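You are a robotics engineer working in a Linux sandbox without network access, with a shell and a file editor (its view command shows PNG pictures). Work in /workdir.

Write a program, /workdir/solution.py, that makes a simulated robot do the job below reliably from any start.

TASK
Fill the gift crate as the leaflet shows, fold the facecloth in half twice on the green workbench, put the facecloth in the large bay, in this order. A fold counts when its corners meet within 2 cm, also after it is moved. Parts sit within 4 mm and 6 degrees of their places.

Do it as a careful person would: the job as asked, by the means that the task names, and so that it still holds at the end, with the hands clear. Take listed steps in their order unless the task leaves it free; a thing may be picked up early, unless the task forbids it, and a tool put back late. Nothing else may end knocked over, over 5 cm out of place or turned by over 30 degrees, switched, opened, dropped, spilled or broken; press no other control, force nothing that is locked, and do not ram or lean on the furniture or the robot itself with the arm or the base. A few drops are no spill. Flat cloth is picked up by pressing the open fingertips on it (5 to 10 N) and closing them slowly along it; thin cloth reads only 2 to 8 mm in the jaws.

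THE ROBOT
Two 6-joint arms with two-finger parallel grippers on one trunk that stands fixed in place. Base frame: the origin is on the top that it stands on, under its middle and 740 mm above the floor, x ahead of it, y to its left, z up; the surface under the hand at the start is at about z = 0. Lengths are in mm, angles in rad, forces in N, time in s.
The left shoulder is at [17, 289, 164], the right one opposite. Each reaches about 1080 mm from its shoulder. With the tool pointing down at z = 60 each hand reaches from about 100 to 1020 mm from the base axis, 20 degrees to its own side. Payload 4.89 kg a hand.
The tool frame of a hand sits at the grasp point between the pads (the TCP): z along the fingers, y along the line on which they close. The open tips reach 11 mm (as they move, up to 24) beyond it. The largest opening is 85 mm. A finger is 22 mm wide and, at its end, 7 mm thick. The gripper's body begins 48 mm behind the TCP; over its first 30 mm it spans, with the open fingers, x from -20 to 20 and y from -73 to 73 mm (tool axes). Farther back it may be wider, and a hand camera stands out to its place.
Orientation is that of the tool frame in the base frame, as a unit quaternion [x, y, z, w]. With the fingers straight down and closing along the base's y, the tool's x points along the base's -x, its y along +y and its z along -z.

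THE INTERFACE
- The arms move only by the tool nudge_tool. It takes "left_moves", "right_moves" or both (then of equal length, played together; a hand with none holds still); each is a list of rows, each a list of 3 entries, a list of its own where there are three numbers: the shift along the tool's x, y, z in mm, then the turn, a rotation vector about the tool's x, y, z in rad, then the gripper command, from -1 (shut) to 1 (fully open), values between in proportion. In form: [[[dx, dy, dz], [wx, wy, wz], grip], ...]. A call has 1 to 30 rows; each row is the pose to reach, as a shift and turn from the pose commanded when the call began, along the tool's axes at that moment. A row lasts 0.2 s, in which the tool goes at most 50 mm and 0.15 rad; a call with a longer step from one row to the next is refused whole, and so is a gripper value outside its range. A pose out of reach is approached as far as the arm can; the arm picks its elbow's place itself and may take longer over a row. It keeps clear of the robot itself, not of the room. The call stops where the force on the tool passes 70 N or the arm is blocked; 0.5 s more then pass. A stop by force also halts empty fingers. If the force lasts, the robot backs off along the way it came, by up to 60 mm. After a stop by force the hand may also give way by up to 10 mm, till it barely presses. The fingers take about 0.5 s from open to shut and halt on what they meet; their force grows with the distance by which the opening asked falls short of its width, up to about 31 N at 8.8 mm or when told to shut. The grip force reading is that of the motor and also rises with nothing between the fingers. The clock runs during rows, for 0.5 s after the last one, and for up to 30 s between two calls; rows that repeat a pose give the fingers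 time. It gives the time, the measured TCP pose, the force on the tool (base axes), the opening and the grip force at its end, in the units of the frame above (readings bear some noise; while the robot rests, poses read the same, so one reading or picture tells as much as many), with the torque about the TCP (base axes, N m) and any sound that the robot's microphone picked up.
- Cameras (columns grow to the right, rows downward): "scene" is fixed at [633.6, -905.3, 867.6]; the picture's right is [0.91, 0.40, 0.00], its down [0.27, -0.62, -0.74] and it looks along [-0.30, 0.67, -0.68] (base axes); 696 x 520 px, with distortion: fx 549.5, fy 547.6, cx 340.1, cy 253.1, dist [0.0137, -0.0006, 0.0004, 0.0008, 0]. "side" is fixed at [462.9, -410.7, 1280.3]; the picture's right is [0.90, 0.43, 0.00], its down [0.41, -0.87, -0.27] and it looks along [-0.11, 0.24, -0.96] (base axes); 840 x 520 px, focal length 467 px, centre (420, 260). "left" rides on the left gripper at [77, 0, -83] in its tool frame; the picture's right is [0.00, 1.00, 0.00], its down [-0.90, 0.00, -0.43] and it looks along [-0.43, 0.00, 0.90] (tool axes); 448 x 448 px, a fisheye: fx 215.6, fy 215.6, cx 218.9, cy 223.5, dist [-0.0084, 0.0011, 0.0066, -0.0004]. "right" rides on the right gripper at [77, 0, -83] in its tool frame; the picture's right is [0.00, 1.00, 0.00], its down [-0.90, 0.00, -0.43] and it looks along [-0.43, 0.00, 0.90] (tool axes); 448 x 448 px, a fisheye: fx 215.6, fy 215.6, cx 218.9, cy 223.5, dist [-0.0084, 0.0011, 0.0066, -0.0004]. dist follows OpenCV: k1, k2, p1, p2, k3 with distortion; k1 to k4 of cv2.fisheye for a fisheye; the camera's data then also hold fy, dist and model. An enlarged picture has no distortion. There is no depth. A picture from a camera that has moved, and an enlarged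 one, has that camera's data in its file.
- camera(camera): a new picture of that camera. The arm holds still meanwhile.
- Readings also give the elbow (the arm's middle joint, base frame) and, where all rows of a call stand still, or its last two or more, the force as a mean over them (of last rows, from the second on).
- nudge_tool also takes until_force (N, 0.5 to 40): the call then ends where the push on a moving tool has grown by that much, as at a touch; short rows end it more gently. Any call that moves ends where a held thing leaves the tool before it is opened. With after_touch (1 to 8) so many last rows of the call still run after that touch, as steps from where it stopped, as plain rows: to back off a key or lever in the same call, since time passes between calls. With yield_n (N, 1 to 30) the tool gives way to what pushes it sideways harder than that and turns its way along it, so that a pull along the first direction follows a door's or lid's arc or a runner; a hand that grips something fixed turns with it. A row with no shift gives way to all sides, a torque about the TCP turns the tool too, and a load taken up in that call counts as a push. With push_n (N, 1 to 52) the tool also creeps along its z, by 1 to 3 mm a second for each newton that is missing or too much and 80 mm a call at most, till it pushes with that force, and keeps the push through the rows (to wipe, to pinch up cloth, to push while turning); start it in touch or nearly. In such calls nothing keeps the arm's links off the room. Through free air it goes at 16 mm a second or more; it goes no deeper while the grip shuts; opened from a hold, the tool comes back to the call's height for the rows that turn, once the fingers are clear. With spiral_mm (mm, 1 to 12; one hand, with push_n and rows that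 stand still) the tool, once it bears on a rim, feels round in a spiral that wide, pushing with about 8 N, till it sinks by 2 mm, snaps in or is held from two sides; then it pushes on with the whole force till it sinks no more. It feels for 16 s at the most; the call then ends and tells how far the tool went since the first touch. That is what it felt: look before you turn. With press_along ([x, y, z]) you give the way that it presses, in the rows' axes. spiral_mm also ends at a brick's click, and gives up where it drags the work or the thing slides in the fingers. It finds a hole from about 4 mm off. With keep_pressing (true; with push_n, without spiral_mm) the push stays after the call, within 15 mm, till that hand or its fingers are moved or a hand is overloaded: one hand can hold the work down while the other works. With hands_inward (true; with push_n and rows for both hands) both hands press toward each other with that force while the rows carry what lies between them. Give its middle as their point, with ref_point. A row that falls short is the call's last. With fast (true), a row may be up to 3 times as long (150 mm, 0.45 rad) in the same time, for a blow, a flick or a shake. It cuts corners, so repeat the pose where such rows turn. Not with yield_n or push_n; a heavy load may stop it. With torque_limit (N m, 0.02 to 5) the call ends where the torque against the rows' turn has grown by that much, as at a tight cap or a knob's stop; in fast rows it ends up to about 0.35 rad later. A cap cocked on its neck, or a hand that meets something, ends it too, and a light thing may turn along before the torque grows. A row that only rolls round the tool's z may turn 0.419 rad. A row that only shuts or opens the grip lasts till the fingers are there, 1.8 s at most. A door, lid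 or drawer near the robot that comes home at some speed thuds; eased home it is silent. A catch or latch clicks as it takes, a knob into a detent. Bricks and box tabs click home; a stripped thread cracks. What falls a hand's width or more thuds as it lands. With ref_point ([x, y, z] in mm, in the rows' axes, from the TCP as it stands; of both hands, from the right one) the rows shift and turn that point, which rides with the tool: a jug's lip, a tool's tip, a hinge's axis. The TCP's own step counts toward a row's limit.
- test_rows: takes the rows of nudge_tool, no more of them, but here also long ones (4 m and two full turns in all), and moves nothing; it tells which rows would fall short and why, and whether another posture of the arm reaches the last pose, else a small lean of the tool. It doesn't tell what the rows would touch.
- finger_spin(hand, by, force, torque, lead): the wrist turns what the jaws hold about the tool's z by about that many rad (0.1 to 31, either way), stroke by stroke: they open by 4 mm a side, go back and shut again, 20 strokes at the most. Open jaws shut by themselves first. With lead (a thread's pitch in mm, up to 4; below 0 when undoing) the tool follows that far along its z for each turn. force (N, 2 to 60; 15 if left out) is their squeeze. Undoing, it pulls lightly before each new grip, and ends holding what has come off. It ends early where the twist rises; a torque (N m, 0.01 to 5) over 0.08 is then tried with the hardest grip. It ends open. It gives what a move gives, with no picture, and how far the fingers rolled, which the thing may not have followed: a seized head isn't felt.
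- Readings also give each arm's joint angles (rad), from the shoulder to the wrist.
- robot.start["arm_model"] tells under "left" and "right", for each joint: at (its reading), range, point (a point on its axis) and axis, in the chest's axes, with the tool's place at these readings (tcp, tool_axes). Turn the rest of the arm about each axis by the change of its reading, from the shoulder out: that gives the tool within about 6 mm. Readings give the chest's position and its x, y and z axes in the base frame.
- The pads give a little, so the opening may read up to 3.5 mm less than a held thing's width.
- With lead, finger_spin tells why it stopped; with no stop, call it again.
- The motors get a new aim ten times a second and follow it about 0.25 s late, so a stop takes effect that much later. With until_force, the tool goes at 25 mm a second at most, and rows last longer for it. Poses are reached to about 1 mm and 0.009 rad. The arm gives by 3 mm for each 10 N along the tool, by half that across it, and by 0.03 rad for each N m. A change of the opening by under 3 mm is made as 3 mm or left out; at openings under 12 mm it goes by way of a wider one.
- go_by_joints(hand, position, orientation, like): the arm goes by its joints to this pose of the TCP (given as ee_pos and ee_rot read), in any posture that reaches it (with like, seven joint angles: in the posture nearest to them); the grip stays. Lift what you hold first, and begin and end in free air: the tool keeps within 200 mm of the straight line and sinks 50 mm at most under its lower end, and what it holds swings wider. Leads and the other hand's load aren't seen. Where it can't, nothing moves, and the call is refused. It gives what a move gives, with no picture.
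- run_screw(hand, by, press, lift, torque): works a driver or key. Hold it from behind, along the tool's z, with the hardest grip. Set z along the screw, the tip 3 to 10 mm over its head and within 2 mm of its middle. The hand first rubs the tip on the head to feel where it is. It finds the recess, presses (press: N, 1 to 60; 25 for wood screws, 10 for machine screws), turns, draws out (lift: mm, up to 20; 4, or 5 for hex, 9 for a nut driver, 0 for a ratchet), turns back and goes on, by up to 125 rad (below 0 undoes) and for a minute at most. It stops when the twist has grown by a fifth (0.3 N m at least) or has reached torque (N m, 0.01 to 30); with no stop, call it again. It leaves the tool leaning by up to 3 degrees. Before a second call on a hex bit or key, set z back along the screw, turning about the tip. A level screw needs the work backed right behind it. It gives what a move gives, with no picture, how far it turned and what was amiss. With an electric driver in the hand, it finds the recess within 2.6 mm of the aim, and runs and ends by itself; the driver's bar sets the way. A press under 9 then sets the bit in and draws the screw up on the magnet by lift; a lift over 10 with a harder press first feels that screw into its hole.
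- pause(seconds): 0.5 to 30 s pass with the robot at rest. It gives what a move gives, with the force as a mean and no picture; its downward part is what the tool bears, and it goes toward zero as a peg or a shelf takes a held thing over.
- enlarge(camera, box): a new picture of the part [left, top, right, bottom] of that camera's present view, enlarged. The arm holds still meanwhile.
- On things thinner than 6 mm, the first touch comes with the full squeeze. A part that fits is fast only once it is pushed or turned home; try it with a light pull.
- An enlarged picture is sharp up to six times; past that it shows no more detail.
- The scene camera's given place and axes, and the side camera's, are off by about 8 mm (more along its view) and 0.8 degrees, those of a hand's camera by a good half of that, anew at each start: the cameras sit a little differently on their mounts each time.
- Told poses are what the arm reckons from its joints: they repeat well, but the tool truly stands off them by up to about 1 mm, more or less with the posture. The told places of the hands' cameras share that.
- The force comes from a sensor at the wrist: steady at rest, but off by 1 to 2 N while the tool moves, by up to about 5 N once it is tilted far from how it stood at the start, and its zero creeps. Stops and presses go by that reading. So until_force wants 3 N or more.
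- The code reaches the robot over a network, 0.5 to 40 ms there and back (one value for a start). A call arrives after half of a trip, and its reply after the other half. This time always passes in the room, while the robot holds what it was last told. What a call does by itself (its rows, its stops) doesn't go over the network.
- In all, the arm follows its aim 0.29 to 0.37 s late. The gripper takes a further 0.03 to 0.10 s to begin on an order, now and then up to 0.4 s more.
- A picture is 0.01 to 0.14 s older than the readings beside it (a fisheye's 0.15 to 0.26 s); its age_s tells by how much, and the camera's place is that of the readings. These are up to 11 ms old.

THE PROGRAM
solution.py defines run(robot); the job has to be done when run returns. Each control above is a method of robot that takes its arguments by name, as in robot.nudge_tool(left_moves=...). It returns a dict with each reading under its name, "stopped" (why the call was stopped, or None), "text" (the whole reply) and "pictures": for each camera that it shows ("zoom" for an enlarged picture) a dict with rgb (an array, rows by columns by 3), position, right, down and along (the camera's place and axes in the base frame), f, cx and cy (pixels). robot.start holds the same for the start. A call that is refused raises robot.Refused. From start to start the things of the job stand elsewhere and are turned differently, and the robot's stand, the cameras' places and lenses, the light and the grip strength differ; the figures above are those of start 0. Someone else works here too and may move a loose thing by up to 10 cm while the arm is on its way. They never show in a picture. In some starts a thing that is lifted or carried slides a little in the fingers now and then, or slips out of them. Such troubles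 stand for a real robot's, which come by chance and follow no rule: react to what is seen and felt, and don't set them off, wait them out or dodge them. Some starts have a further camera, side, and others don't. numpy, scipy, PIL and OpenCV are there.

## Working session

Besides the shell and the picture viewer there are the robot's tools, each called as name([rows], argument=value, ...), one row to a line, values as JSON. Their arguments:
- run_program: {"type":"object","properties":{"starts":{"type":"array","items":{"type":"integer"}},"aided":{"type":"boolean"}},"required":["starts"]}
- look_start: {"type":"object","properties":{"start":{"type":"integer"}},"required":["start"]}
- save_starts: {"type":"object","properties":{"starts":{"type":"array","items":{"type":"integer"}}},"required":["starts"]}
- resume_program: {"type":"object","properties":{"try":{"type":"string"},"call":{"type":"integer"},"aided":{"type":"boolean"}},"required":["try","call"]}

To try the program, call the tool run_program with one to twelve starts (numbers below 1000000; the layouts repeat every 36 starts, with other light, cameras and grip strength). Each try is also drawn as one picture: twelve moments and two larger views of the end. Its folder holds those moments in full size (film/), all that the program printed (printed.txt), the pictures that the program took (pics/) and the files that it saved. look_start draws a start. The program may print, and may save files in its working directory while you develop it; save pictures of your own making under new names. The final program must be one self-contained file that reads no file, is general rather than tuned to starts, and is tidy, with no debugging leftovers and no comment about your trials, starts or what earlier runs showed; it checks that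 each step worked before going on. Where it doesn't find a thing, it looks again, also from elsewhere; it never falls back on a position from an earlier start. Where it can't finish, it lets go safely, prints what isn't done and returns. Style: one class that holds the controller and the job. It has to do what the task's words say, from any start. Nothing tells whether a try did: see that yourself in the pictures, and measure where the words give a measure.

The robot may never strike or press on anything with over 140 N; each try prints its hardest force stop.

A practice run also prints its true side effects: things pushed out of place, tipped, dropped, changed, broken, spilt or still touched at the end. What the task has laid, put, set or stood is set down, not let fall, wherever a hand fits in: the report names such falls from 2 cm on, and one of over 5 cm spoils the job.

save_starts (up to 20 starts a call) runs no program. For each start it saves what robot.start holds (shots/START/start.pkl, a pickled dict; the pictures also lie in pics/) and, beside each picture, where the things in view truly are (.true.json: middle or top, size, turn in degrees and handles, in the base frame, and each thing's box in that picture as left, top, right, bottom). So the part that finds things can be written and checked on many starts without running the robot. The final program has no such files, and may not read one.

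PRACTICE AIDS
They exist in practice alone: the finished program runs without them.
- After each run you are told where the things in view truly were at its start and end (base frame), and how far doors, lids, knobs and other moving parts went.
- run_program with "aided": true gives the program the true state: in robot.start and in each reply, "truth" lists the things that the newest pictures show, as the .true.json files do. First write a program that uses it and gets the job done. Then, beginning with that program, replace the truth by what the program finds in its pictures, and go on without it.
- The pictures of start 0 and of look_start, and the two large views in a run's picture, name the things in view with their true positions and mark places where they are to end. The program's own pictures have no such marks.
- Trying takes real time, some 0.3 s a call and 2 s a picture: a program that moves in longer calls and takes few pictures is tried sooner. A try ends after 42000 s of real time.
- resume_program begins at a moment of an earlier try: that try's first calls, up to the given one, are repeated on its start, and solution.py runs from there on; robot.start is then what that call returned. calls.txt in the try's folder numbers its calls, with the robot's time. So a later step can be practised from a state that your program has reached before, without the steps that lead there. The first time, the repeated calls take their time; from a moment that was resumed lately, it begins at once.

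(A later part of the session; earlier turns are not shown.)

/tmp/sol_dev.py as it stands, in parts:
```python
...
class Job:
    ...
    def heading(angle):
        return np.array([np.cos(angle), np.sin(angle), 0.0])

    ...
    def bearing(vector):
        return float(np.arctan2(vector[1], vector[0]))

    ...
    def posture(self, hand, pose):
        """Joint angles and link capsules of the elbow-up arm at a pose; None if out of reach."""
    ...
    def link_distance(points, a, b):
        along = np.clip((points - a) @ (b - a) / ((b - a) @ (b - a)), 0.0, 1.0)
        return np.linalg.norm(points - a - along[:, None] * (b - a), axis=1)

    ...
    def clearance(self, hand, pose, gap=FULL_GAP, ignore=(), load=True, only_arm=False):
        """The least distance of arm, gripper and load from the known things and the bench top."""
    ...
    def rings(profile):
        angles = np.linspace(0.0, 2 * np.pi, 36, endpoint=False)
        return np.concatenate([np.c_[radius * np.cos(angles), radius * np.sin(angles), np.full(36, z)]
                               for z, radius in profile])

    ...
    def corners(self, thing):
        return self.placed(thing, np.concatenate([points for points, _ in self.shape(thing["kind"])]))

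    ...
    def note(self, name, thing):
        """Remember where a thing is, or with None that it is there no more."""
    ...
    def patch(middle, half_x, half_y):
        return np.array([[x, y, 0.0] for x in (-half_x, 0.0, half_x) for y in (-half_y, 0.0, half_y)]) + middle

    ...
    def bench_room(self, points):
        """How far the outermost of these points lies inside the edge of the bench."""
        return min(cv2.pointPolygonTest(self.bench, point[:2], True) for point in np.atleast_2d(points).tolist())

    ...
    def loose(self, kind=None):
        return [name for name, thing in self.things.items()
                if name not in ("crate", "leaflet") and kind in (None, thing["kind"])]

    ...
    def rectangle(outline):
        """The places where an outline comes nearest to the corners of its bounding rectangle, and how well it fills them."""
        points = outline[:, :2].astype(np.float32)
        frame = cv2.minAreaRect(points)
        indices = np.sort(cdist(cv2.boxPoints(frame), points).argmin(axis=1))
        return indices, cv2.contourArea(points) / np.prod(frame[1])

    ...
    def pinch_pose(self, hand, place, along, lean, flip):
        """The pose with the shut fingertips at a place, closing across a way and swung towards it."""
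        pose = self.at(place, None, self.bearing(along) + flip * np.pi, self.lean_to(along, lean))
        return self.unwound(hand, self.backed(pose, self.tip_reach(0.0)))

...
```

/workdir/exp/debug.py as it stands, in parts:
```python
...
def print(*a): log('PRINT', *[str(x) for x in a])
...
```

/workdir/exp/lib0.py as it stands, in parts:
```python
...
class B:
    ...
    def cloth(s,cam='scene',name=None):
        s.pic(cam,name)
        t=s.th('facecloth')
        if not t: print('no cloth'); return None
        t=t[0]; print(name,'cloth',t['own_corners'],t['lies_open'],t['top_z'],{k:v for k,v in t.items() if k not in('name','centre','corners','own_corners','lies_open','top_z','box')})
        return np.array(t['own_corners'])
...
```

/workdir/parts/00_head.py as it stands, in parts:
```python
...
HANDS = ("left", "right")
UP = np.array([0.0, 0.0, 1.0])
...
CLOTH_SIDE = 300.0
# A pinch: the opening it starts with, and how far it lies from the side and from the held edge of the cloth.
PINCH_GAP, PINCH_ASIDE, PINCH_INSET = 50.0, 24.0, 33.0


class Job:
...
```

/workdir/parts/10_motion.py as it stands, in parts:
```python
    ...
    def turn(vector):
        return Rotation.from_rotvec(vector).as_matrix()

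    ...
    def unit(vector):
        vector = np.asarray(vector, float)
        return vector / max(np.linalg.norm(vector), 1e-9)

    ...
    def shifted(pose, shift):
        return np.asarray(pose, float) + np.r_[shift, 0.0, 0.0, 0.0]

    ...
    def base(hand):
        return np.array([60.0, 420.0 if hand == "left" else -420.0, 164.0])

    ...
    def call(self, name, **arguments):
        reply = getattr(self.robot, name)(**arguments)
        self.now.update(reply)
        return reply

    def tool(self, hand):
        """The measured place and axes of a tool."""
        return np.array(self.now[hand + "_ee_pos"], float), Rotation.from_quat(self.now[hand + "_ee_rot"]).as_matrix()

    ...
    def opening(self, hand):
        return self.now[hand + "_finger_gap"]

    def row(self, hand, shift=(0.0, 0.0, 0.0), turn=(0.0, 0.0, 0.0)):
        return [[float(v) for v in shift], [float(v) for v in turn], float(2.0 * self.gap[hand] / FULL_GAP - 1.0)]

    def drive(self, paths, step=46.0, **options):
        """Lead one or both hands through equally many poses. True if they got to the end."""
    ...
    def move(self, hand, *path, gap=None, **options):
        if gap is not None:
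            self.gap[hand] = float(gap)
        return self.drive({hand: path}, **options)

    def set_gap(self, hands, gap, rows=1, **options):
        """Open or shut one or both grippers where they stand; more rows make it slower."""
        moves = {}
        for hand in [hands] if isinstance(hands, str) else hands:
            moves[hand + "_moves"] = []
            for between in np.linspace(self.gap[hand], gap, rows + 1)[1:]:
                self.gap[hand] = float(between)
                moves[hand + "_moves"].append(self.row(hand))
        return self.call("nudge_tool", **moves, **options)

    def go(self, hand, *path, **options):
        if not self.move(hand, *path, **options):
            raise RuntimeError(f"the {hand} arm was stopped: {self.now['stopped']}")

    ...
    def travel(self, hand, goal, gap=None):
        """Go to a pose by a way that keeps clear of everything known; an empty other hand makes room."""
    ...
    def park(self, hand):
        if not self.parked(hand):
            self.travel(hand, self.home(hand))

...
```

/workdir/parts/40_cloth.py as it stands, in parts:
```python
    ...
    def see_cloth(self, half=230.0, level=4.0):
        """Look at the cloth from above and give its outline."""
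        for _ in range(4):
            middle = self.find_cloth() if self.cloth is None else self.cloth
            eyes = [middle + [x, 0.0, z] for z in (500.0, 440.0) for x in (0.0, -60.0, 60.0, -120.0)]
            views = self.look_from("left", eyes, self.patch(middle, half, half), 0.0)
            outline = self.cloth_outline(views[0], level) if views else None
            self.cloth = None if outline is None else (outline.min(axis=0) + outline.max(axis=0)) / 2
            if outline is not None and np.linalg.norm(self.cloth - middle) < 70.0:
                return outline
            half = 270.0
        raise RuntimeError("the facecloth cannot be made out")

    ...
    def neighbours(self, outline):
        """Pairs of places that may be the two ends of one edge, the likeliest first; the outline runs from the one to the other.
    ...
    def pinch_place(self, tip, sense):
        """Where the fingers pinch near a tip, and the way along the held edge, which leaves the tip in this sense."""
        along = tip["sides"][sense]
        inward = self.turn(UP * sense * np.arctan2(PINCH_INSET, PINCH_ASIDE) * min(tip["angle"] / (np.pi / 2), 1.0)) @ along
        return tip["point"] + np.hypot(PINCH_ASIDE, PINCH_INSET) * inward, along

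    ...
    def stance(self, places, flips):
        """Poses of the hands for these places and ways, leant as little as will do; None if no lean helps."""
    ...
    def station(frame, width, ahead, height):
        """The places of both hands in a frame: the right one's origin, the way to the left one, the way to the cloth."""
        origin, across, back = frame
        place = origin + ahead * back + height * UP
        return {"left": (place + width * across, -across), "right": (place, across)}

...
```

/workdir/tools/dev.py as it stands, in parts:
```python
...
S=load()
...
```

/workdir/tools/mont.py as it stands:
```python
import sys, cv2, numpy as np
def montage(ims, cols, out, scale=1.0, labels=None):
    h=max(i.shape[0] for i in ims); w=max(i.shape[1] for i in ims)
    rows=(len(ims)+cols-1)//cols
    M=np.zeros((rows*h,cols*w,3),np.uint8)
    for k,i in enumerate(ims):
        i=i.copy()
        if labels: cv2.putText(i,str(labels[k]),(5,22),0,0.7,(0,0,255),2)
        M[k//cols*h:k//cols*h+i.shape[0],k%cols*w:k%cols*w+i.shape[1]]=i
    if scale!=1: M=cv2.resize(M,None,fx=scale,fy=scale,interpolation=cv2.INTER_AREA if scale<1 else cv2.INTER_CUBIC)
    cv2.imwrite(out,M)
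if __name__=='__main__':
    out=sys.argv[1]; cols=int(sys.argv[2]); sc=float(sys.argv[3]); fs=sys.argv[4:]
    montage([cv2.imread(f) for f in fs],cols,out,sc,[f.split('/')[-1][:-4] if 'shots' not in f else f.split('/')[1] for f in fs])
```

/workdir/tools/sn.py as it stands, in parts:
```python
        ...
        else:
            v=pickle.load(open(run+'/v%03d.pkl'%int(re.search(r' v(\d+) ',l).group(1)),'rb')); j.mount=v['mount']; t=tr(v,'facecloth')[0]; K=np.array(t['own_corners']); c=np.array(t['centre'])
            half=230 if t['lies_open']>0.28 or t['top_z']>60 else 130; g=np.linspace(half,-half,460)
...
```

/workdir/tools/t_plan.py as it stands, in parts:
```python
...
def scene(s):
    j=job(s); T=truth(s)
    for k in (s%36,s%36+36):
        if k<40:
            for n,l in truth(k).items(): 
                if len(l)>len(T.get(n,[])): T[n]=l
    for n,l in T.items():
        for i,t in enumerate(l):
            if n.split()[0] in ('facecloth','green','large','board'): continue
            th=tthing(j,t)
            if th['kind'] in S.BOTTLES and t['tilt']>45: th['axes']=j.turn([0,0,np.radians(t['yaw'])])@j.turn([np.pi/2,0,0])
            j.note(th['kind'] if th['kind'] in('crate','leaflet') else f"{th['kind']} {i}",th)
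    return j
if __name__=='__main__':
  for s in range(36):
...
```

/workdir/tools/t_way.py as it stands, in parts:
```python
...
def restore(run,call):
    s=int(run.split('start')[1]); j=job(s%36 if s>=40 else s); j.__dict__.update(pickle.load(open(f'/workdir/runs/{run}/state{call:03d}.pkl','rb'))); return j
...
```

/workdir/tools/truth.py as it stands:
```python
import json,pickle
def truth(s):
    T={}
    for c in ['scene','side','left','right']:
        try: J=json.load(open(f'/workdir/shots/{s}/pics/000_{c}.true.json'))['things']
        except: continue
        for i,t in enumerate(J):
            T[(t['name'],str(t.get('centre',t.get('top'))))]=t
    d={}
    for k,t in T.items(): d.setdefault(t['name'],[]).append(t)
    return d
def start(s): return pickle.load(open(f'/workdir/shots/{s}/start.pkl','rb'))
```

```bash
cd /workdir/tools && cat dev.py && python3 sn.py 5 300 015_start1 && cat > t_c1.py <<'E'
from t_way import *
j=restore('015_start1',68)
print('crate',j.things['crate']['place'].round(),'leaf',j.things['leaflet']['place'].round(), np.degrees(j.bearing(j.things['leaflet']['axes'][:,0])))
for p in ((350,247),(566,250),(450,250),(350,300),(566,300)):
  for lean in (0,0.3):
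    pose=j.pinch_pose('right',np.array([*p,0.0]),np.array([0,1.,0]),lean,0)
    po=j.posture('right',pose)
    if po is None: print(p,lean,None); continue
    print(p,lean,{n:[round(j.link_distance(c,a,b).min()-r) for a,b,r in po['links']] for n,c in j.obstacles.items() if n in('leaflet','mast')})
E
python3 t_c1.py
```

```text
import sys,pickle,glob,types,numpy as np,cv2
sys.path.insert(0,'/workdir/tools')
from truth import *
from mont import montage
np.set_printoptions(precision=2,suppress=True,linewidth=170)
def load():
    src=''.join(open(f).read() for f in sorted(glob.glob('/workdir/parts/*.py')))
    m=types.ModuleType('sol'); open('/tmp/sol_dev.py','w').write(src); exec(compile(src,'/tmp/sol_dev.py','exec'),m.__dict__); return m
S=load()
class Fake:
    def __init__(s,n): s.start=start(n)
def job(n=0): return S.Job(Fake(n))
def views(run): return [pickle.load(open(f,'rb')) for f in sorted(glob.glob(run+'/v*.pkl'))]
def bgr(v): return np.ascontiguousarray(v['rgb'][:,:,::-1])
def tr(v,name):
    T=v['truth']['things'] if isinstance(v['truth'],dict) else v['truth']
    return [t for t in T if t['name']==name]
def tthing(j,t):
    n=t['name']; a=np.radians(t['yaw']); c=np.array(t['centre'],float); Rz=lambda a:j.turn([0,0,a])
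    if 'crate' in n: return j.thing('crate',c*[1,1,0],Rz(a-np.pi/2))
    if 'leaflet' in n: return j.thing('leaflet',c*[1,1,0],Rz(a-np.pi/2))
    if 'divider' in n: return j.thing(n.split()[0],c,Rz(a)@j.turn([np.radians(t['tilt']) if t['tilt']>30 else 0,0,0]))
    return j.thing(n.split()[0],c,np.eye(3))
def draw(j,v,things,im=None,k=1):
    im=cv2.resize(bgr(v),None,fx=k,fy=k,interpolation=cv2.INTER_CUBIC) if im is None else im
    for t in things:
        for P,c in j.shape(t['kind']):
            own,n=j.silhouette(v,t,P)
            for p in j.project(v,j.placed(t,own)): cv2.circle(im,tuple(((p+.5)*k*16-8).astype(int).tolist()),12,(0,0,255) if t['support']>0.5 else (255,0,255),-1,cv2.LINE_AA,4)
    return im
def calibrated(s,run):
    j=job(s); V=views(run); T=pickle.load(open(run+'/truth.pkl','rb')); out={}
    for h in ('left','right'):
        j.balance(j.as_view(start(s)['pictures'][h],h))
        W=[v for v in V if v['camera']==h and v['tag']=='crate']
        if W: out[h]=j.fit(tthing(j,[t for t in T if 'crate' in t['name']][0]),W,14,S.SLACK_LEVEL,h)
    return j,V,T,out
crate [559.   5.   0.] leaf [234. -45.   0.] -13.453418907563444
(350, 247) 0 {'mast': [64, 242, 50, 202, 256, 249, 351, 326], 'leaflet': [77, 149, 157, 112, 3, 3, 61, 11]}
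(350, 247) 0.3 {'mast': [86, 232, 72, 223, 224, 219, 308, 314], 'leaflet': [76, 148, 178, 104, -4, -4, 24, -4]}
(566, 250) 0 {'mast': [120, 212, 135, 279, 446, 439, 541, 530], 'leaflet': [0, 143, 75, 157, 182, 178, 214, 200]}
(566, 250) 0.3 {'mast': [137, 203, 148, 295, 422, 415, 513, 522], 'leaflet': [6, 138, 116, 188, 167, 165, 197, 185]}
(450, 250) 0 {'mast': [92, 227, 80, 235, 342, 335, 437, 420], 'leaflet': [46, 147, 126, 153, 85, 82, 123, 98]}
(450, 250) 0.3 {'mast': [112, 217, 99, 254, 315, 309, 402, 410], 'leaflet': [45, 144, 153, 162, 74, 73, 99, 82]}
(350, 300) 0 {'mast': [47, 248, 34, 189, 287, 279, 384, 351], 'leaflet': [73, 149, 125, 102, 27, 19, 111, 51]}
(350, 300) 0.3 {'mast': [68, 239, 54, 208, 245, 240, 333, 335], 'leaflet': [72, 149, 154, 99, -11, -10, 64, 19]}
(566, 300) 0 {'mast': [110, 218, 133, 274, 466, 459, 563, 546], 'leaflet': [-21, 145, 27, 130, 195, 189, 239, 212]}
(566, 300) 0.3 {'mast': [126, 209, 142, 286, 437, 431, 528, 535], 'leaflet': [-1, 141, 84, 166, 165, 161, 216, 191]}
```

View /workdir/view/a.png

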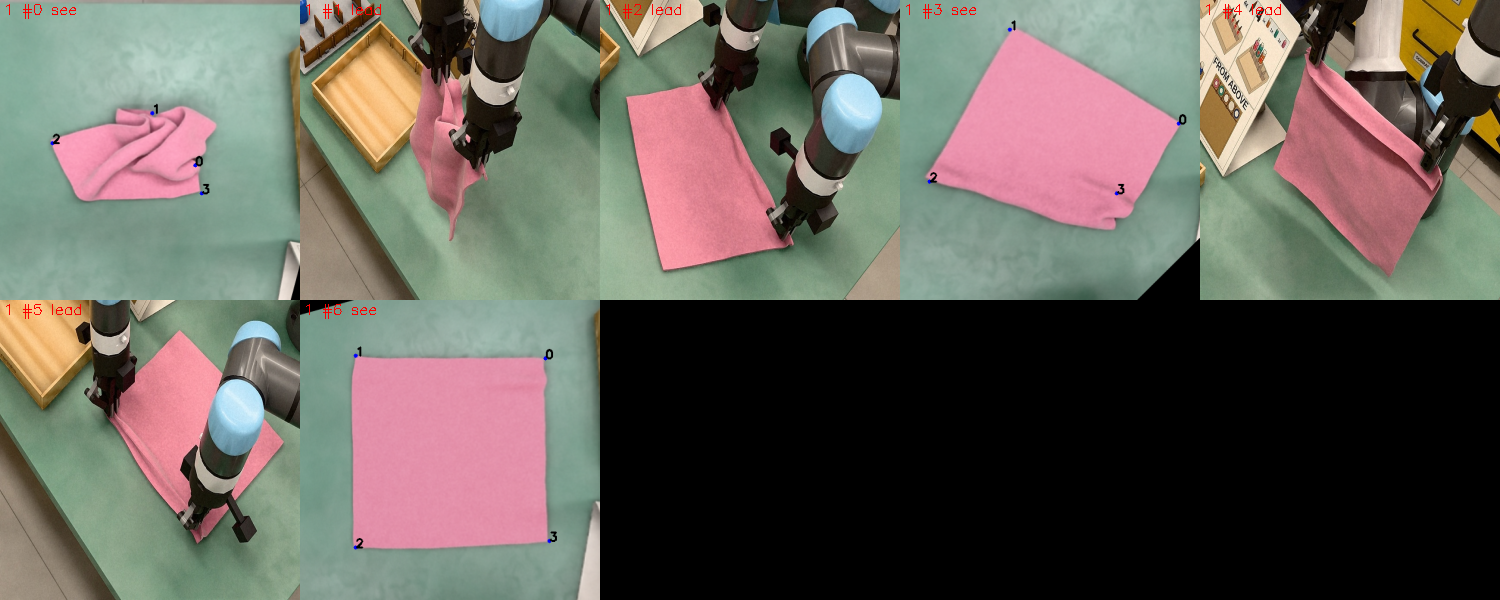

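View /workdir/start0/pics/000_scene.png

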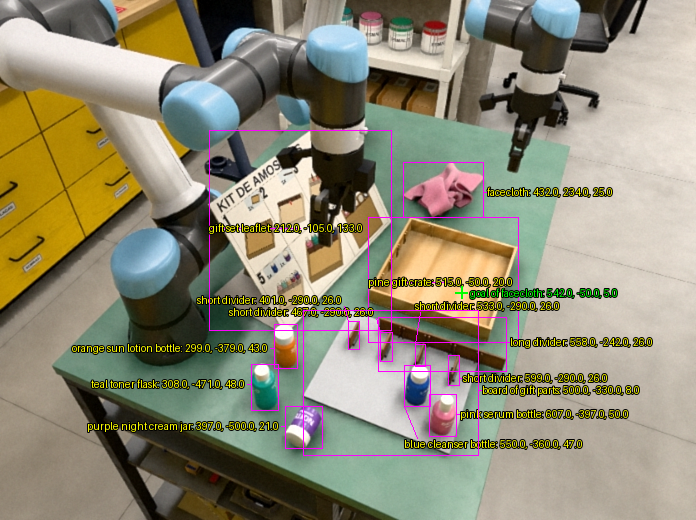

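```bash
cd /workdir/tools && cat > t_map.py <<'E'
from t_plan import *
import sys
ims=[]
for s in map(int,sys.argv[1:]):
    j=scene(s)
    for n in j.loose(): j.note(n,None)
    T=truth(s); wb=[t for n,l in T.items() if n.startswith('green') for t in l][0]['centre']
    cl=T['facecloth'][0]
    im=np.full((620,620,3),255,np.uint8); P=lambda x,y:(int((750-y)*.62*1.0),int((850-x)*.62*1.2))
    P=lambda x,y:(int((750-y)*.75),int((850-x)*.75))
    for x in range(240,760,20):
      for y in range(int(wb[1])+40,int(wb[1])+380,20):
        best=None
        for k,lean in enumerate((0,.3,.45,.6,.8)):
            pose=j.pinch_pose('right',np.array([x,y,0.]),j.heading(np.pi/2),lean,0); pose2=j.pinch_pose('right',np.array([x,y,0.]),j.heading(np.pi/2),lean,1)
            if max(j.clearance('right',pose,50),j.clearance('right',pose2,50))>10: best=k; break
        if best is not None: cv2.circle(im,P(x,y),6,[(0,160,0),(0,220,160),(0,200,255),(0,120,255),(0,0,220)][best],-1)
    for n in('crate','leaflet'):
        for p in j.obstacles[n]: cv2.circle(im,P(*p[:2]),1,(90,90,90),-1)
    cv2.rectangle(im,P(wb[0]+395,wb[1]+595),P(wb[0]-395,wb[1]-595),(0,0,0),1); cv2.circle(im,P(60,420),56,(0,0,0),1)
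    for q in cl['own_corners']: cv2.circle(im,P(*q[:2]),4,(255,0,255),-1)
    cv2.putText(im,str(s),(5,20),0,.7,(0,0,0),2); ims.append(cv2.resize(im,(400,400),interpolation=cv2.INTER_AREA))
montage(ims,4,'/workdir/view/a.png')
E
time python3 t_map.py 0 1 2 3 4 5 6 7 8 9 10 23
```

```text
Traceback (most recent call last):
  File "/workdir/tools/t_map.py", line 7, in <module>
    T=truth(s); wb=[t for n,l in T.items() if n.startswith('green') for t in l][0]['centre']
                   ~~~~~~~~~~~~~~~~~~~~~~~~~~~~~~~~~~~~~~~~~~~~~~~~~~~~~~~~~~~~~~~^^^^^^^^^^
KeyError: 'centre'

real	0m0.412s
user	0m0.524s
sys	0m0.075s
```

View /workdir/view/a.png

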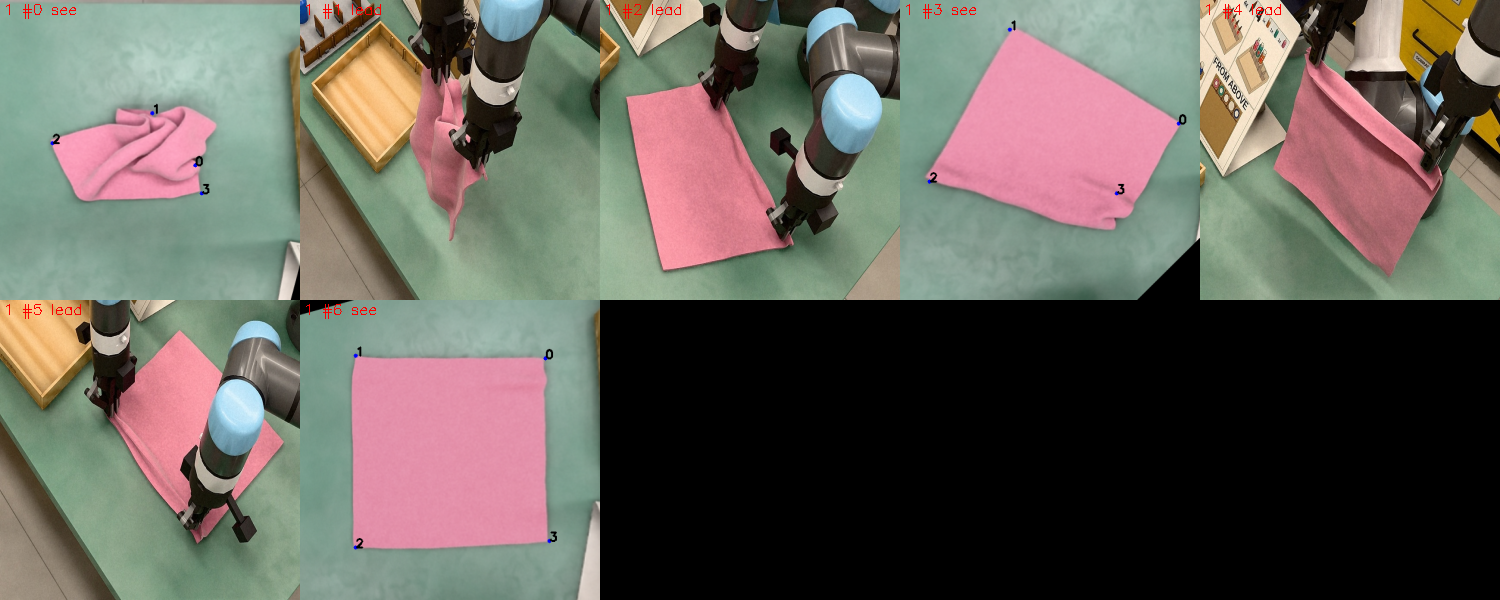

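```bash
cd /workdir/tools && python3 -c "
from truth import *
T=truth(1)
for n in T:
    if n.startswith(('green','facecloth','large')): print(n,T[n][0])
" && sed -i "s/\[0\]\['centre'\]$/[0]['top']/" t_map.py && time python3 t_map.py 0 1 2 3 4 5 6 7 8 9 10 23
```

```text
facecloth {'name': 'facecloth', 'centre': [524.0, 361.0, 23.0], 'corners': [[458.0, 282.0, 3.0], [557.0, 264.0, 25.0], [535.0, 511.0, 3.0], [449.0, 464.0, 21.0]], 'top_z': 65.0, 'own_corners': [[501.0, 292.0, 3.0], [581.0, 358.0, 3.0], [535.0, 511.0, 3.0], [458.0, 282.0, 3.0]], 'lies_open': 0.3, 'box': [430, 178, 464, 238]}
green workbench {'name': 'green workbench', 'top': [350.0, 80.0, 0.0], 'size': [1190.0, 790.0], 'yaw': 90.0}
large bay {'name': 'large bay', 'top': [585.0, 8.0, 5.0], 'size': [242.0, 184.0], 'yaw': 95.0}Traceback (most recent call last):
  File "/workdir/tools/t_map.py", line 19, in <module>
    for p in j.obstacles[n]: cv2.circle(im,P(*p[:2]),1,(90,90,90),-1)
             ~~~~~~~~~~~^^^
KeyError: 'leaflet'

real	0m17.542s
user	0m17.692s
sys	0m0.032s
```

```bash
cd /workdir/tools && python3 -c "
from t_plan import *
for s in range(36):
    j=scene(s); T=truth(s); c=j.things['crate']; l=j.things.get('leaflet')
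    print(s,T['green workbench'][0]['top'][:2],c['place'][:2],round(np.degrees(j.bearing(c['axes'][:,0]))),l and (l['place'][:2],round(np.degrees(j.bearing(l['axes'][:,0])))), T['facecloth'][0]['own_corners'][3][:2] if 'facecloth' in T else None)
"; sed -i "s/^    for n in j.loose(): j.note(n,None)/    if 'leaflet' not in j.things: continue\n    for n in j.loose(): j.note(n,None)/" t_map.py;  time python3 t_map.py 0 1 2 3 4 5 6 7 8 9 10 23 11 12
```

```text
0 [300.0, 30.0] [515. -50.] 0 (array([ 212., -105.]), -10) [335.0, 197.0]
1 [350.0, 80.0] [558.   6.] 5 (array([236., -42.]), -14) [458.0, 282.0]
2 [300.0, 30.0] [516. -31.] -12 (array([189., -76.]), -8) [461.0, 271.0]
3 [350.0, -20.0] [ 559. -109.] -4 (array([ 222., -118.]), -8) [495.0, 206.0]
4 [350.0, 130.0] [554.  58.] -1 (array([235.,  39.]), -8) [492.0, 371.0]
5 [350.0, 80.0] [563.  11.] -5 None [499.0, 303.0]
6 [300.0, -20.0] [ 504. -104.] -4 None [441.0, 177.0]
7 [350.0, 80.0] [570.  10.] 2 None [501.0, 255.0]
8 [350.0, 30.0] [563. -36.] -7 (array([ 212., -115.]), -4) [417.0, 268.0]
9 [300.0, 80.0] [501.   2.] 3 (array([198., -50.]), 3) [316.0, 351.0]
10 [350.0, 80.0] [568.  -4.] 2 (array([227., -20.]), -19) [464.0, 312.0]
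11 [300.0, -20.0] [510. -93.] 5 (array([ 188., -118.]), 6) [414.0, 241.0]
12 [300.0, 30.0] [494. -37.] 0 (array([197., -71.]), -2) [377.0, 290.0]
13 [350.0, 80.0] [569.   7.] -4 None [476.0, 270.0]
14 [300.0, 30.0] [510. -41.] 1 (array([190., -69.]), -2) [349.0, 212.0]
15 [350.0, 80.0] [551.  16.] 2 (array([222., -44.]), 6) [415.0, 248.0]
16 [350.0, 80.0] [566. -22.] -2 (array([225., -65.]), -4) [509.0, 289.0]
17 [350.0, -70.0] [ 562. -142.] -3 (array([ 268., -194.]), 3) [496.0, 124.0]
18 [350.0, 80.0] [561.   7.] 5 (array([236., -32.]), 6) [462.0, 320.0]
19 [350.0, 80.0] [561.  -7.] 3 (array([251., -19.]), 3) [422.0, 233.0]
20 [300.0, 30.0] [507. -56.] 1 None [408.0, 271.0]
21 [300.0, 30.0] [496. -58.] 1 None [362.0, 217.0]
22 [350.0, 30.0] [540. -60.] 0 (array([ 223., -109.]), -7) [382.0, 199.0]
23 [300.0, 130.0] [490.  40.] 0 (array([185., -14.]), 4) [409.0, 404.0]
24 [350.0, 80.0] [540. -10.] 0 (array([238., -45.]), 18) [423.0, 268.0]
25 [300.0, 30.0] [511. -44.] 0 (array([ 189., -101.]), 0) [370.0, 283.0]
26 [350.0, -20.0] [550. -95.] 2 (array([ 249., -118.]), -8) [453.0, 223.0]
27 [350.0, 80.0] [566.   8.] -11 None [460.0, 291.0]
28 [350.0, 80.0] [540. -10.] 0 (array([232., -50.]), -9) [398.0, 242.0]
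29 [350.0, -20.0] [556. -88.] -6 (array([ 221., -127.]), 6) [536.0, 177.0]
30 [300.0, -20.0] [ 490. -110.] 0 (array([ 194., -136.]), -3) [384.0, 162.0]
31 [350.0, 80.0] [571.  11.] -8 (array([217.,  -9.]), -7) [439.0, 332.0]
32 [350.0, 80.0] [565.   8.] 5 None [351.0, 337.0]
33 [350.0, -20.0] [564. -85.] 4 (array([ 239., -128.]), 10) [482.0, 161.0]
34 [350.0, 80.0] [550. -16.] -3 (array([247., -46.]), 1) [511.0, 301.0]
35 [350.0, 80.0] [540.  -4.] 0 (array([212., -55.]), 5) [471.0, 324.0]
real	0m32.976s
user	0m33.123s
sys	0m0.056s
```

View /workdir/view/a.png

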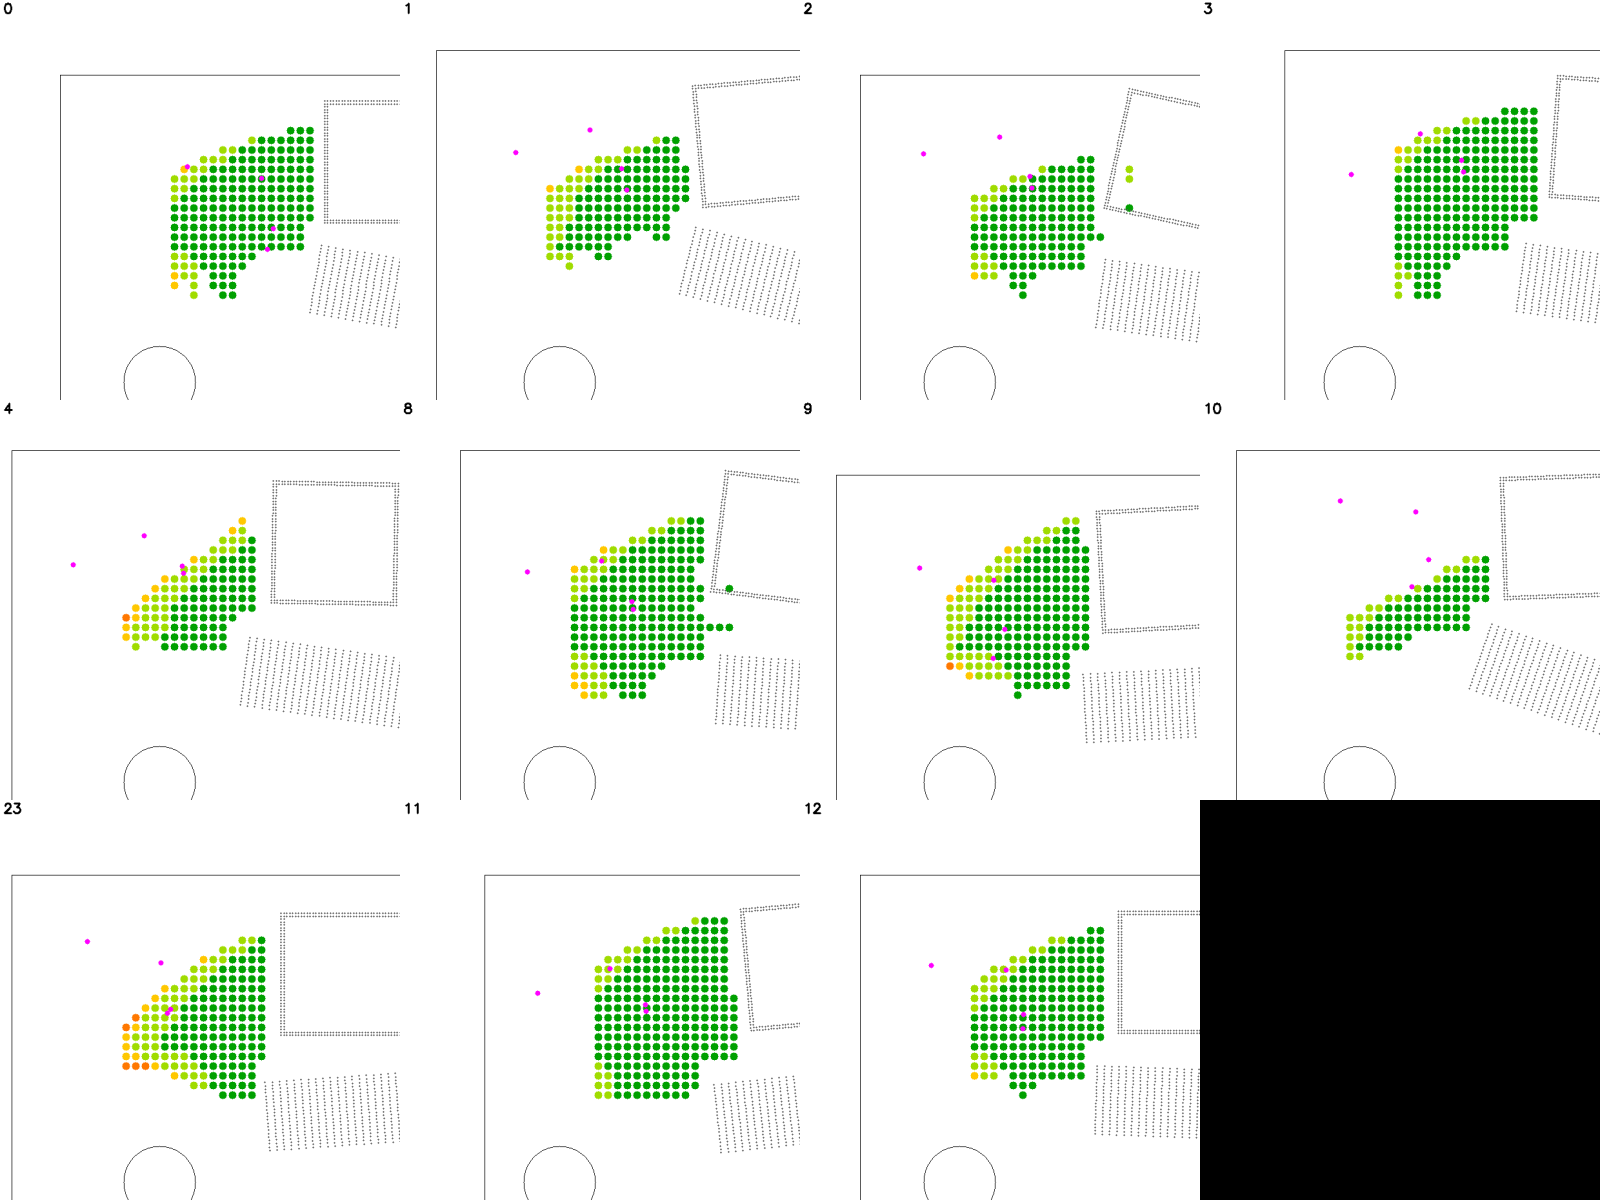

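```bash
cd /workdir && grep -E "lead|CLOTH|shut|WIDTH" runs/015_start1/log.txt | cut -c1-230; sed -n 1,60p parts/25_fit.py
```

```text
CLOTH see v14 call 33 t 53.2 [[501,292,3],[581,358,3],[535,511,3],[458,282,3]] 0.3 65.0
  lead 37 [525.9, 472.7, 41.5, 0.0, 0.01, 0.41] [0.2, 0.8, 0.2] 50.4 [489.4, 312.9, 43.4, 0.15, 0.03, 1.8] [-0.3, -0.9, 4.5] 50.4
 shut [527.5, 472.4, 27.5, -0.01, -0.0, 0.41] 6.0 [0.0, -1.2, 7.4] [489.4, 314.8, 29.4, 0.15, 0.03, 1.8] 7.7 [-0.7, -1.2, 6.7]
  lead 41 [627.4, 391.6, 312.5, 0.01, 0.0, 1.27] [-1.0, 0.7, -0.5] 4.8 [579.6, 237.4, 311.3, 0.14, -0.04, 1.27] [-0.2, -0.4, -0.3] 7.7
CLOTH snap lead v14 call 42 t 90.5 [[541,154,128],[649,378,60],[626,418,279],[544,229,258]] 0.18 310.0
  lead 44 [390.7, 548.0, 32.2, 0.0, -0.0, 1.27] [0.3, -0.9, 1.2] 4.8 [320.8, 319.7, 33.0, 0.0, -0.0, 1.27] [1.3, 0.0, 2.8] 7.7
CLOTH snap lead v14 call 45 t 99.9 [[459,187,3],[605,446,4],[388,568,2],[339,287,3]] 0.76 32.0
  lead 47 [390.5, 547.7, 142.1, 0.0, -0.0, 1.27] [0.2, 0.7, 0.3] 57.6 [320.3, 319.5, 141.9, 0.0, -0.0, 1.27] [-0.1, 0.0, -0.5] 58.3
WIDTH 238.58
CLOTH see v15 call 50 t 112.0 [[461,187,3],[605,446,4],[372,569,3],[354,282,3]] 0.8 30.0
  lead 55 [564.6, 433.1, 42.3, 0.01, 0.0, -2.06] [-0.2, 0.8, 0.2] 50.4 [443.7, 221.6, 42.3, -0.0, -0.0, 1.02] [-0.2, -0.4, 0.1] 50.4
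 shut [566.3, 432.3, 27.4, 0.0, 0.0, -2.05] 4.3 [-1.5, -0.1, 7.5] [443.9, 222.4, 27.8, 0.0, -0.0, 1.02] 6.5 [-0.9, 1.6, 7.6]
  lead 59 [287.6, 491.8, 312.0, -0.01, 0.0, -1.58] [0.2, -0.5, -0.3] 4.1 [288.8, 246.2, 312.5, -0.01, 0.0, 1.57] [0.2, 0.9, -0.3] 6.0
CLOTH snap lead v15 call 60 t 147.8 [[292,223,287],[299,517,274],[272,517,38],[313,225,53]] 0.12 302.0
  lead 62 [560.5, 490.3, 33.7, 0.0, -0.0, -1.57] [-0.9, -0.4, 0.1] 4.1 [559.2, 240.7, 32.0, 0.15, 0.0, 1.57] [-0.7, 0.9, 1.3] 6.0
CLOTH snap lead v15 call 63 t 154.2 [[563,222,3],[578,515,3],[310,514,3],[320,217,3]] 0.9 24.0
  lead 65 [560.7, 490.0, 143.2, 0.0, -0.0, -1.57] [-0.6, 0.5, -0.1] 58.1 [559.7, 240.4, 141.2, 0.15, 0.0, 1.57] [-0.2, -0.5, -0.5] 58.1
WIDTH 244.16
CLOTH see v16 call 68 t 167.6 [[600,223,3],[604,514,4],[310,514,3],[320,217,3]] 0.98 13.0

    # ------------------------------------------------------------------ colours

    def balance(self, view):
        """Take a camera's colour cast from the green of the bench."""
        logs = np.log(cv2.GaussianBlur(view["rgb"].astype(np.float32), (0, 0), 0.8) + 8.0)
        red, blue = logs[..., 0] - logs[..., 1], logs[..., 2] - logs[..., 1]
        green = (abs(red + 0.27) < 0.18) & (abs(blue + 0.16) < 0.28) & (logs[..., 1] > 4.55)
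        if green.mean() > 0.02:
            self.gain[view["camera"]] = np.exp([-0.23 - np.median(red[green]), 0.0, -0.14 - np.median(blue[green])])

    @staticmethod
    def ramp(values, low, high):
        return np.clip((values - low) / (high - low), 0.0, 1.0)

    def shade(self, view, colour):
        """Per pixel, from 0 to 1, how well it matches a colour."""
        if "hsv" not in view:
            view["smooth"] = cv2.GaussianBlur(view["rgb"].astype(np.float32), (0, 0), 0.7)
            balanced = view["smooth"] * (self.gain[view["camera"]] / 255.0).astype(np.float32)
            view["hsv"] = cv2.split(cv2.cvtColor(balanced, cv2.COLOR_RGB2HSV))
        if colour not in view:
            hue, saturation, value = view["hsv"]
            middle, spread, least = COLOURS[colour]
            if colour in ("wood", "brown"):
                hue = hue - 4.0 * self.ramp(saturation, 0.6, 1.0)
            if colour == "brown":
                hue = hue - np.clip(hue - middle, 0.0, 8.0 * self.ramp(value, 0.36, 0.2))
            match = self.ramp(abs(self.wrap(hue, middle, 360.0) - middle), spread + 2.0, spread - 2.0)
            match = match * self.ramp(saturation, least - 0.05, least + 0.05) * self.ramp(value, 0.05, 0.13)
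            if colour == "white":
                match = self.ramp(saturation, 0.27, 0.19) * self.ramp(value, 0.3, 0.45)
            elif colour == "orange":
                match = match * self.ramp(saturation + value, 1.3, 1.42)
            elif colour == "brown":
                match = match * self.ramp(saturation + value, 1.48, 1.36)
            view[colour] = match.astype(np.float32)
        return view[colour]

    # ------------------------------------------------------------------ fitting shapes to pictures

    @staticmethod
    def box(half, middle=(0.0, 0.0, 0.0)):
        return np.array(list(itertools.product((-1.0, 1.0), repeat=3))) * half + middle

    @staticmethod
    def rings(profile):
        angles = np.linspace(0.0, 2 * np.pi, 36, endpoint=False)
        return np.concatenate([np.c_[radius * np.cos(angles), radius * np.sin(angles), np.full(36, z)]
                               for z, radius in profile])

    def shape(self, kind):
        """A thing as convex solids in its own frame, each with its colour."""
        if kind == "crate":
            return [(self.box(CRATE_HALF, (0.0, 0.0, CRATE_HALF[2])), "wood")]
        if kind == "leaflet":
            return [(np.array([[x, y, z] for x, z in LEAFLET_FACE for y in (-LEAFLET_HALF, LEAFLET_HALF)]), "white")]
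        if kind in DIVIDERS:
            return [(self.box(DIVIDERS[kind]), "brown")]
        radius, shoulder, neck, cap_radius, height = BOTTLES[kind]
```

```bash
cd /workdir && python3 - <<'E'
p='parts/40_cloth.py'; s=open(p).read()
a=s.index('    @staticmethod\n    def station(')
new='''    def station(self, width, ahead, height):
        """The places and ways of both hands in the lane, so far apart and so far along it."""
        middle, across, along = self.lane
        place = middle + ahead * along + height * UP
        return {"left": (place + width * across, -across), "right": (place, across)}

    def choose_lane(self):
        """The line of the right hand beside which the spread cloth lies free and within reach of both hands."""
        crate, width, best = self.things["crate"]["place"], CLOTH_SIDE - 2 * PINCH_ASIDE, (-np.inf, None)
        others = np.r_[self.obstacles["crate"][::3], self.obstacles["leaflet"][:29], self.rings([(0.0, 110.0)]) + self.base("left")]
        for x, y, angle in itertools.product(np.arange(380.0, 560.0, 20.0), np.arange(170.0, 340.0, 20.0), (0.0, -0.2, -0.4, -0.6)):
            self.lane = (np.array([x, crate[1] + y, 0.0]), self.heading(angle + np.pi / 2), self.heading(angle))
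            middle, axes = self.lane[0] + width / 2 * self.lane[1], self.turn(UP * angle)
            room = min(self.bench_room(middle + self.patch(0.0, CLOTH_SIDE / 2, CLOTH_SIDE / 2) @ axes.T),
                       np.abs((others - middle) @ axes)[:, :2].max(axis=1).min() - CLOTH_SIDE / 2, 50.0)
            far = np.linalg.norm((self.lane[0] - self.base("right"))[:2]) / 25.0
            for ahead, hand in itertools.product((140.0, -140.0), HANDS[::-1]):
                if room - far > best[0]:
                    place, along = self.station(width, ahead, 0.0)[hand]
                    room = min(room, 18.0 + max(self.clearance(hand, self.pinch_pose(hand, place, along, lean, flip), PINCH_GAP) - 20.0 * lean
                                                for lean in (0.0, 0.3) for flip in (0, 1)))
            best = max(best, (room - far, self.lane), key=lambda option: option[0])
        self.lane = best[1]

    def plan_lead(self, stations):
        """Stances for a row of stations, with the hands turned whichever way round leans them least."""
        plans = [self.stances(stations, dict(zip(stations[0], flips))) for flips in itertools.product((0, 1), repeat=len(stations[0]))]
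        return min(filter(None, plans), default=None,
                   key=lambda stances: sum(np.linalg.norm(pose[3:5]) for stance in stances for pose in stance.values()))

    def lead(self, stances, step=22.0):
        if not self.drive({hand: [stance[hand] for stance in stances] for hand in stances[0]}, step=step):
            raise RuntimeError(f"the arms were stopped: {self.now['stopped']}")

    def pinch(self, low, high, inward, push=7.0):
        """Press the open fingertips on the cloth and shut them slowly, the one on its inward side standing still."""
        for hand in high:
            self.travel(hand, high[hand], gap=PINCH_GAP)
        self.lead([{hand: self.shifted(pose, UP * 18.0) for hand, pose in low.items()}], 30.0)
        for hand, pose in low.items():
            self.move(hand, self.shifted(pose, -UP * 12.0), step=4.0, until_force=4.0)
        self.set_gap(list(low), 0.0, rows=5, shift=inward * PINCH_GAP / 2, push_n=push)

    def holds_cloth(self, hands):
        return all(self.opening(hand) > 1.0 for hand in hands)

    def release(self, hands, shift):
        self.set_gap(hands, PINCH_GAP + 8.0, rows=4, shift=shift)
        self.lead([{hand: self.shifted(self.pose(hand), UP * rise) for hand in hands} for rise in (30.0, 110.0)], 25.0)

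    def stand_by(self):
        """Take the right arm out of the view of the cloth."""
        self.park("right")

    def spread(self, outline):
        """Lift the cloth by what seems an edge, pull that straight, and draw the cloth down in the lane."""
        length = CLOTH_SIDE - PINCH_INSET - PINCH_GAP / 2
        path = [(CLOTH_SIDE / 2 + 25.0, length + 50.0), (CLOTH_SIDE / 2 + 20.0, length - 5.0), (-50.0, 30.0), (CLOTH_SIDE / 2 - length, 8.0)]
        for first, second in self.neighbours(outline)[:4]:
            places = (self.pinch_place(first, 1), self.pinch_place(second, -1))
            width = np.linalg.norm(places[0][0] - places[1][0])
            sense = 1 if (places[1][0] - places[0][0]) @ self.lane[1] > 0.0 else -1
            grips = dict(zip(HANDS[::-sense], places))
            start = [{hand: (grips[hand][0] + UP * height, grips[hand][1]) for hand in HANDS} for height in (0.0, 90.0)]
            stances = self.plan_lead(start + [self.station(width, -sense * ahead, height) for ahead, height in path])
            if stances:
                break
        else:
            raise RuntimeError("the hands cannot both reach the facecloth")
        self.pinch(*stances[:2], np.zeros(3))
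        self.lead(stances[1:3])
        pose = self.pose("left")
        self.move("left", self.shifted(pose, (380.0 - width) * self.lane[1]), step=5.0, until_force=4.0)
        wider = self.pose("left")[:3] - pose[:3] - 6.0 * self.lane[1]
        self.lead([dict(stance, left=self.shifted(stance["left"], wider)) for stance in stances[2:]])
        self.release(HANDS, sense * self.lane[2] * 20.0)
        self.stand_by()
        self.cloth = self.lane[0] + CLOTH_SIDE * 0.4 * self.lane[1]
        return width + wider @ self.lane[1]

    def fold(self, corners, hands):
        """Carry the edge between the first two corners over to the edge between the other two."""
        inward = self.unit(corners[2] + corners[3] - corners[0] - corners[1])
        along = self.unit(corners[1] + corners[2] - corners[0] - corners[3])
        ends = [(corners[0] + PINCH_ASIDE * along, corners[3] + PINCH_ASIDE * along, along),
                (corners[1] - PINCH_ASIDE * along, corners[2] - PINCH_ASIDE * along, -along)]
        if len(hands) == 1:
            ends = [((corners[0] + corners[1]) / 2, (corners[2] + corners[3]) / 2, along)]
        flap = PINCH_INSET + PINCH_GAP / 2
        stations = [{hand: (start + PINCH_INSET * inward + height * UP, way) for hand, (start, _, way) in zip(hands, ends)} for height in (0.0, 90.0)]
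        for share, height in ((0.0, 25.0), (0.2, 65.0), (0.5, 88.0), (0.8, 60.0), (1.0, FOLD_HEIGHT)):
            stations.append({hand: ((1 - share) * (start + flap * inward) + share * (end - FOLD_FLAP * inward) + height * UP, way)
                             for hand, (start, end, way) in zip(hands, ends)})
        stances = self.plan_lead(stations)
        if stances is None:
            raise RuntimeError("the hands cannot reach the facecloth")
        self.pinch(*stances[:2], inward)
        self.lead(stances[2:5], 16.0)
        self.lead(stances[5:], 12.0)
        self.release(hands, inward * FOLD_PUSH)
        self.stand_by()
        self.cloth = (corners[0] + corners[1] + 3 * corners[2] + 3 * corners[3]) / 8
'''
open(p,'w').write(s[:a]+new)
p='parts/10_motion.py'; s=open(p).read()
old=s[s.index('    def set_gap('):s.index('    def go(self')]
new='''    def set_gap(self, hands, gap, rows=1, shift=(0.0, 0.0, 0.0), **options):
        """Open or shut one or both grippers, where they stand or while they shift; more rows make it slower."""
        moves = {}
        for hand in [hands] if isinstance(hands, str) else hands:
            moves[hand + "_moves"], before = [], self.gap[hand]
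            for share in np.linspace(0.0, 1.0, rows + 1)[1:]:
                self.gap[hand] = float(before + share * (gap - before))
                moves[hand + "_moves"].append(self.row(hand, share * (shift @ self.tool(hand)[1])))
        return self.call("nudge_tool", **moves, **options)

'''
open(p,'w').write(s.replace(old,new))
p='parts/00_head.py'; s=open(p).read()
s=s.replace("50.0, 24.0, 33.0\n","50.0, 24.0, 33.0\nFOLD_HEIGHT, FOLD_FLAP, FOLD_PUSH = 14.0, 50.0, 0.0\n").replace("        self.cloth = None\n","        self.cloth = None\n        self.lane = None\n")
open(p,'w').write(s)
E
cd tools && cat > t_lane.py <<'E'
from t_plan import *
def cloth_scene(s):
    j=scene(s)
    if 'leaflet' not in j.things: return None
    for n in j.loose(): j.note(n,None)
    j.seated=list(S.STEPS); j.note('crate',j.things['crate'])
    wb=truth(s)['green workbench'][0]['top']; j.bench=cv2.convexHull(j.patch(np.array(wb),395,595)[:,:2].astype(np.float32))[:,0]
    return j
if __name__=='__main__':
  for s in range(36):
    j=cloth_scene(s)
    if j is None: continue
    t0=time.time(); j.choose_lane(); t1=time.time()-t0; out=[]
    for sense in (1,-1):
        path=[(117,0),(117,90),(175,292),(170,237),(-50,30),(-92,8)]
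        st=j.plan_lead([j.station(252,-sense*a,h) for a,h in path])
        out.append(st and ' '.join('%d%d'%tuple(round(np.linalg.norm(x[h][3:5])/.15) for h in S.HANDS) for x in st))
    print(s,j.lane[0][:2],round(j.bearing(j.lane[2]),1),out,'%.1f %.1f'%(t1,time.time()-t0-t1),flush=True)
E
python3 t_lane.py
```

```text
0 [400. 220.] -0.4 [None, '00 00 00 00 00 00'] 1.0 0.4
1 [440. 276.] -0.4 ['00 00 00 00 00 00', '00 00 01 01 00 00'] 1.8 0.6
2 [380. 239.] -0.4 [None, None] 0.9 0.4
3 [440. 201.] -0.4 ['00 00 00 00 00 00', '00 00 00 00 00 00'] 1.4 0.6
4 [460. 308.] -0.4 ['00 00 01 01 00 01', '01 00 02 01 00 00'] 1.8 0.6
8 [400. 234.] -0.2 [None, '00 00 01 00 00 00'] 1.0 0.6
9 [420. 252.] -0.2 [None, '00 00 01 00 00 00'] 0.9 0.7
10 [420. 286.] -0.6 [None, '01 00 01 00 00 00'] 1.6 0.3
11 [400. 157.] -0.2 ['00 00 00 00 00 00', '00 00 00 00 00 00'] 0.4 1.0
12 [400. 233.] -0.4 [None, '00 00 00 00 00 00'] 0.9 0.4
14 [400. 229.] -0.4 [None, '00 00 00 00 00 00'] 0.8 0.5
15 [440. 246.] 0.0 [None, '00 00 02 01 00 00'] 1.4 0.8
16 [440. 248.] -0.4 ['00 00 00 00 00 00', '00 00 01 00 00 00'] 1.8 0.7
17 [380. 148.] -0.4 [None, '00 00 00 00 00 00'] 0.6 0.5
18 [460. 257.] -0.2 ['00 00 00 00 00 00', '00 00 02 01 00 00'] 1.4 1.1
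19 [480. 243.] -0.2 ['00 00 00 00 00 00', '00 00 02 01 00 00'] 1.7 1.1
22 [420. 210.] -0.4 ['00 00 00 00 00 00', '00 00 00 00 00 00'] 1.6 0.7
23 [400. 270.] -0.2 [None, '00 00 01 00 00 03'] 0.8 0.6
24 [500. 200.] 0.0 ['00 00 00 00 00 00', '00 00 03 02 00 00'] 0.7 1.1
25 [400. 206.] -0.2 [None, '00 00 00 00 00 00'] 0.8 0.7
26 [440. 215.] -0.4 ['00 00 00 00 00 00', '00 00 00 00 00 00'] 1.5 0.7
28 [440. 260.] -0.4 ['00 00 00 00 00 00', '00 00 01 00 00 00'] 1.9 0.7
29 [440. 162.] -0.2 ['00 00 00 00 00 00', '00 00 00 00 00 00'] 0.7 1.1
30 [380. 200.] -0.4 [None, '00 00 00 00 00 00'] 0.6 0.4
31 [440. 261.] -0.4 ['00 00 00 00 00 00', '00 00 01 00 00 00'] 1.8 0.7
33 [440. 165.] -0.2 ['00 00 00 00 00 00', '00 00 00 00 00 00'] 0.7 1.1
34 [480. 234.] -0.2 ['00 00 00 00 00 00', '00 00 02 01 00 00'] 1.8 1.0
35 [440. 246.] -0.2 [None, '00 00 01 01 00 00'] 1.3 0.8
```

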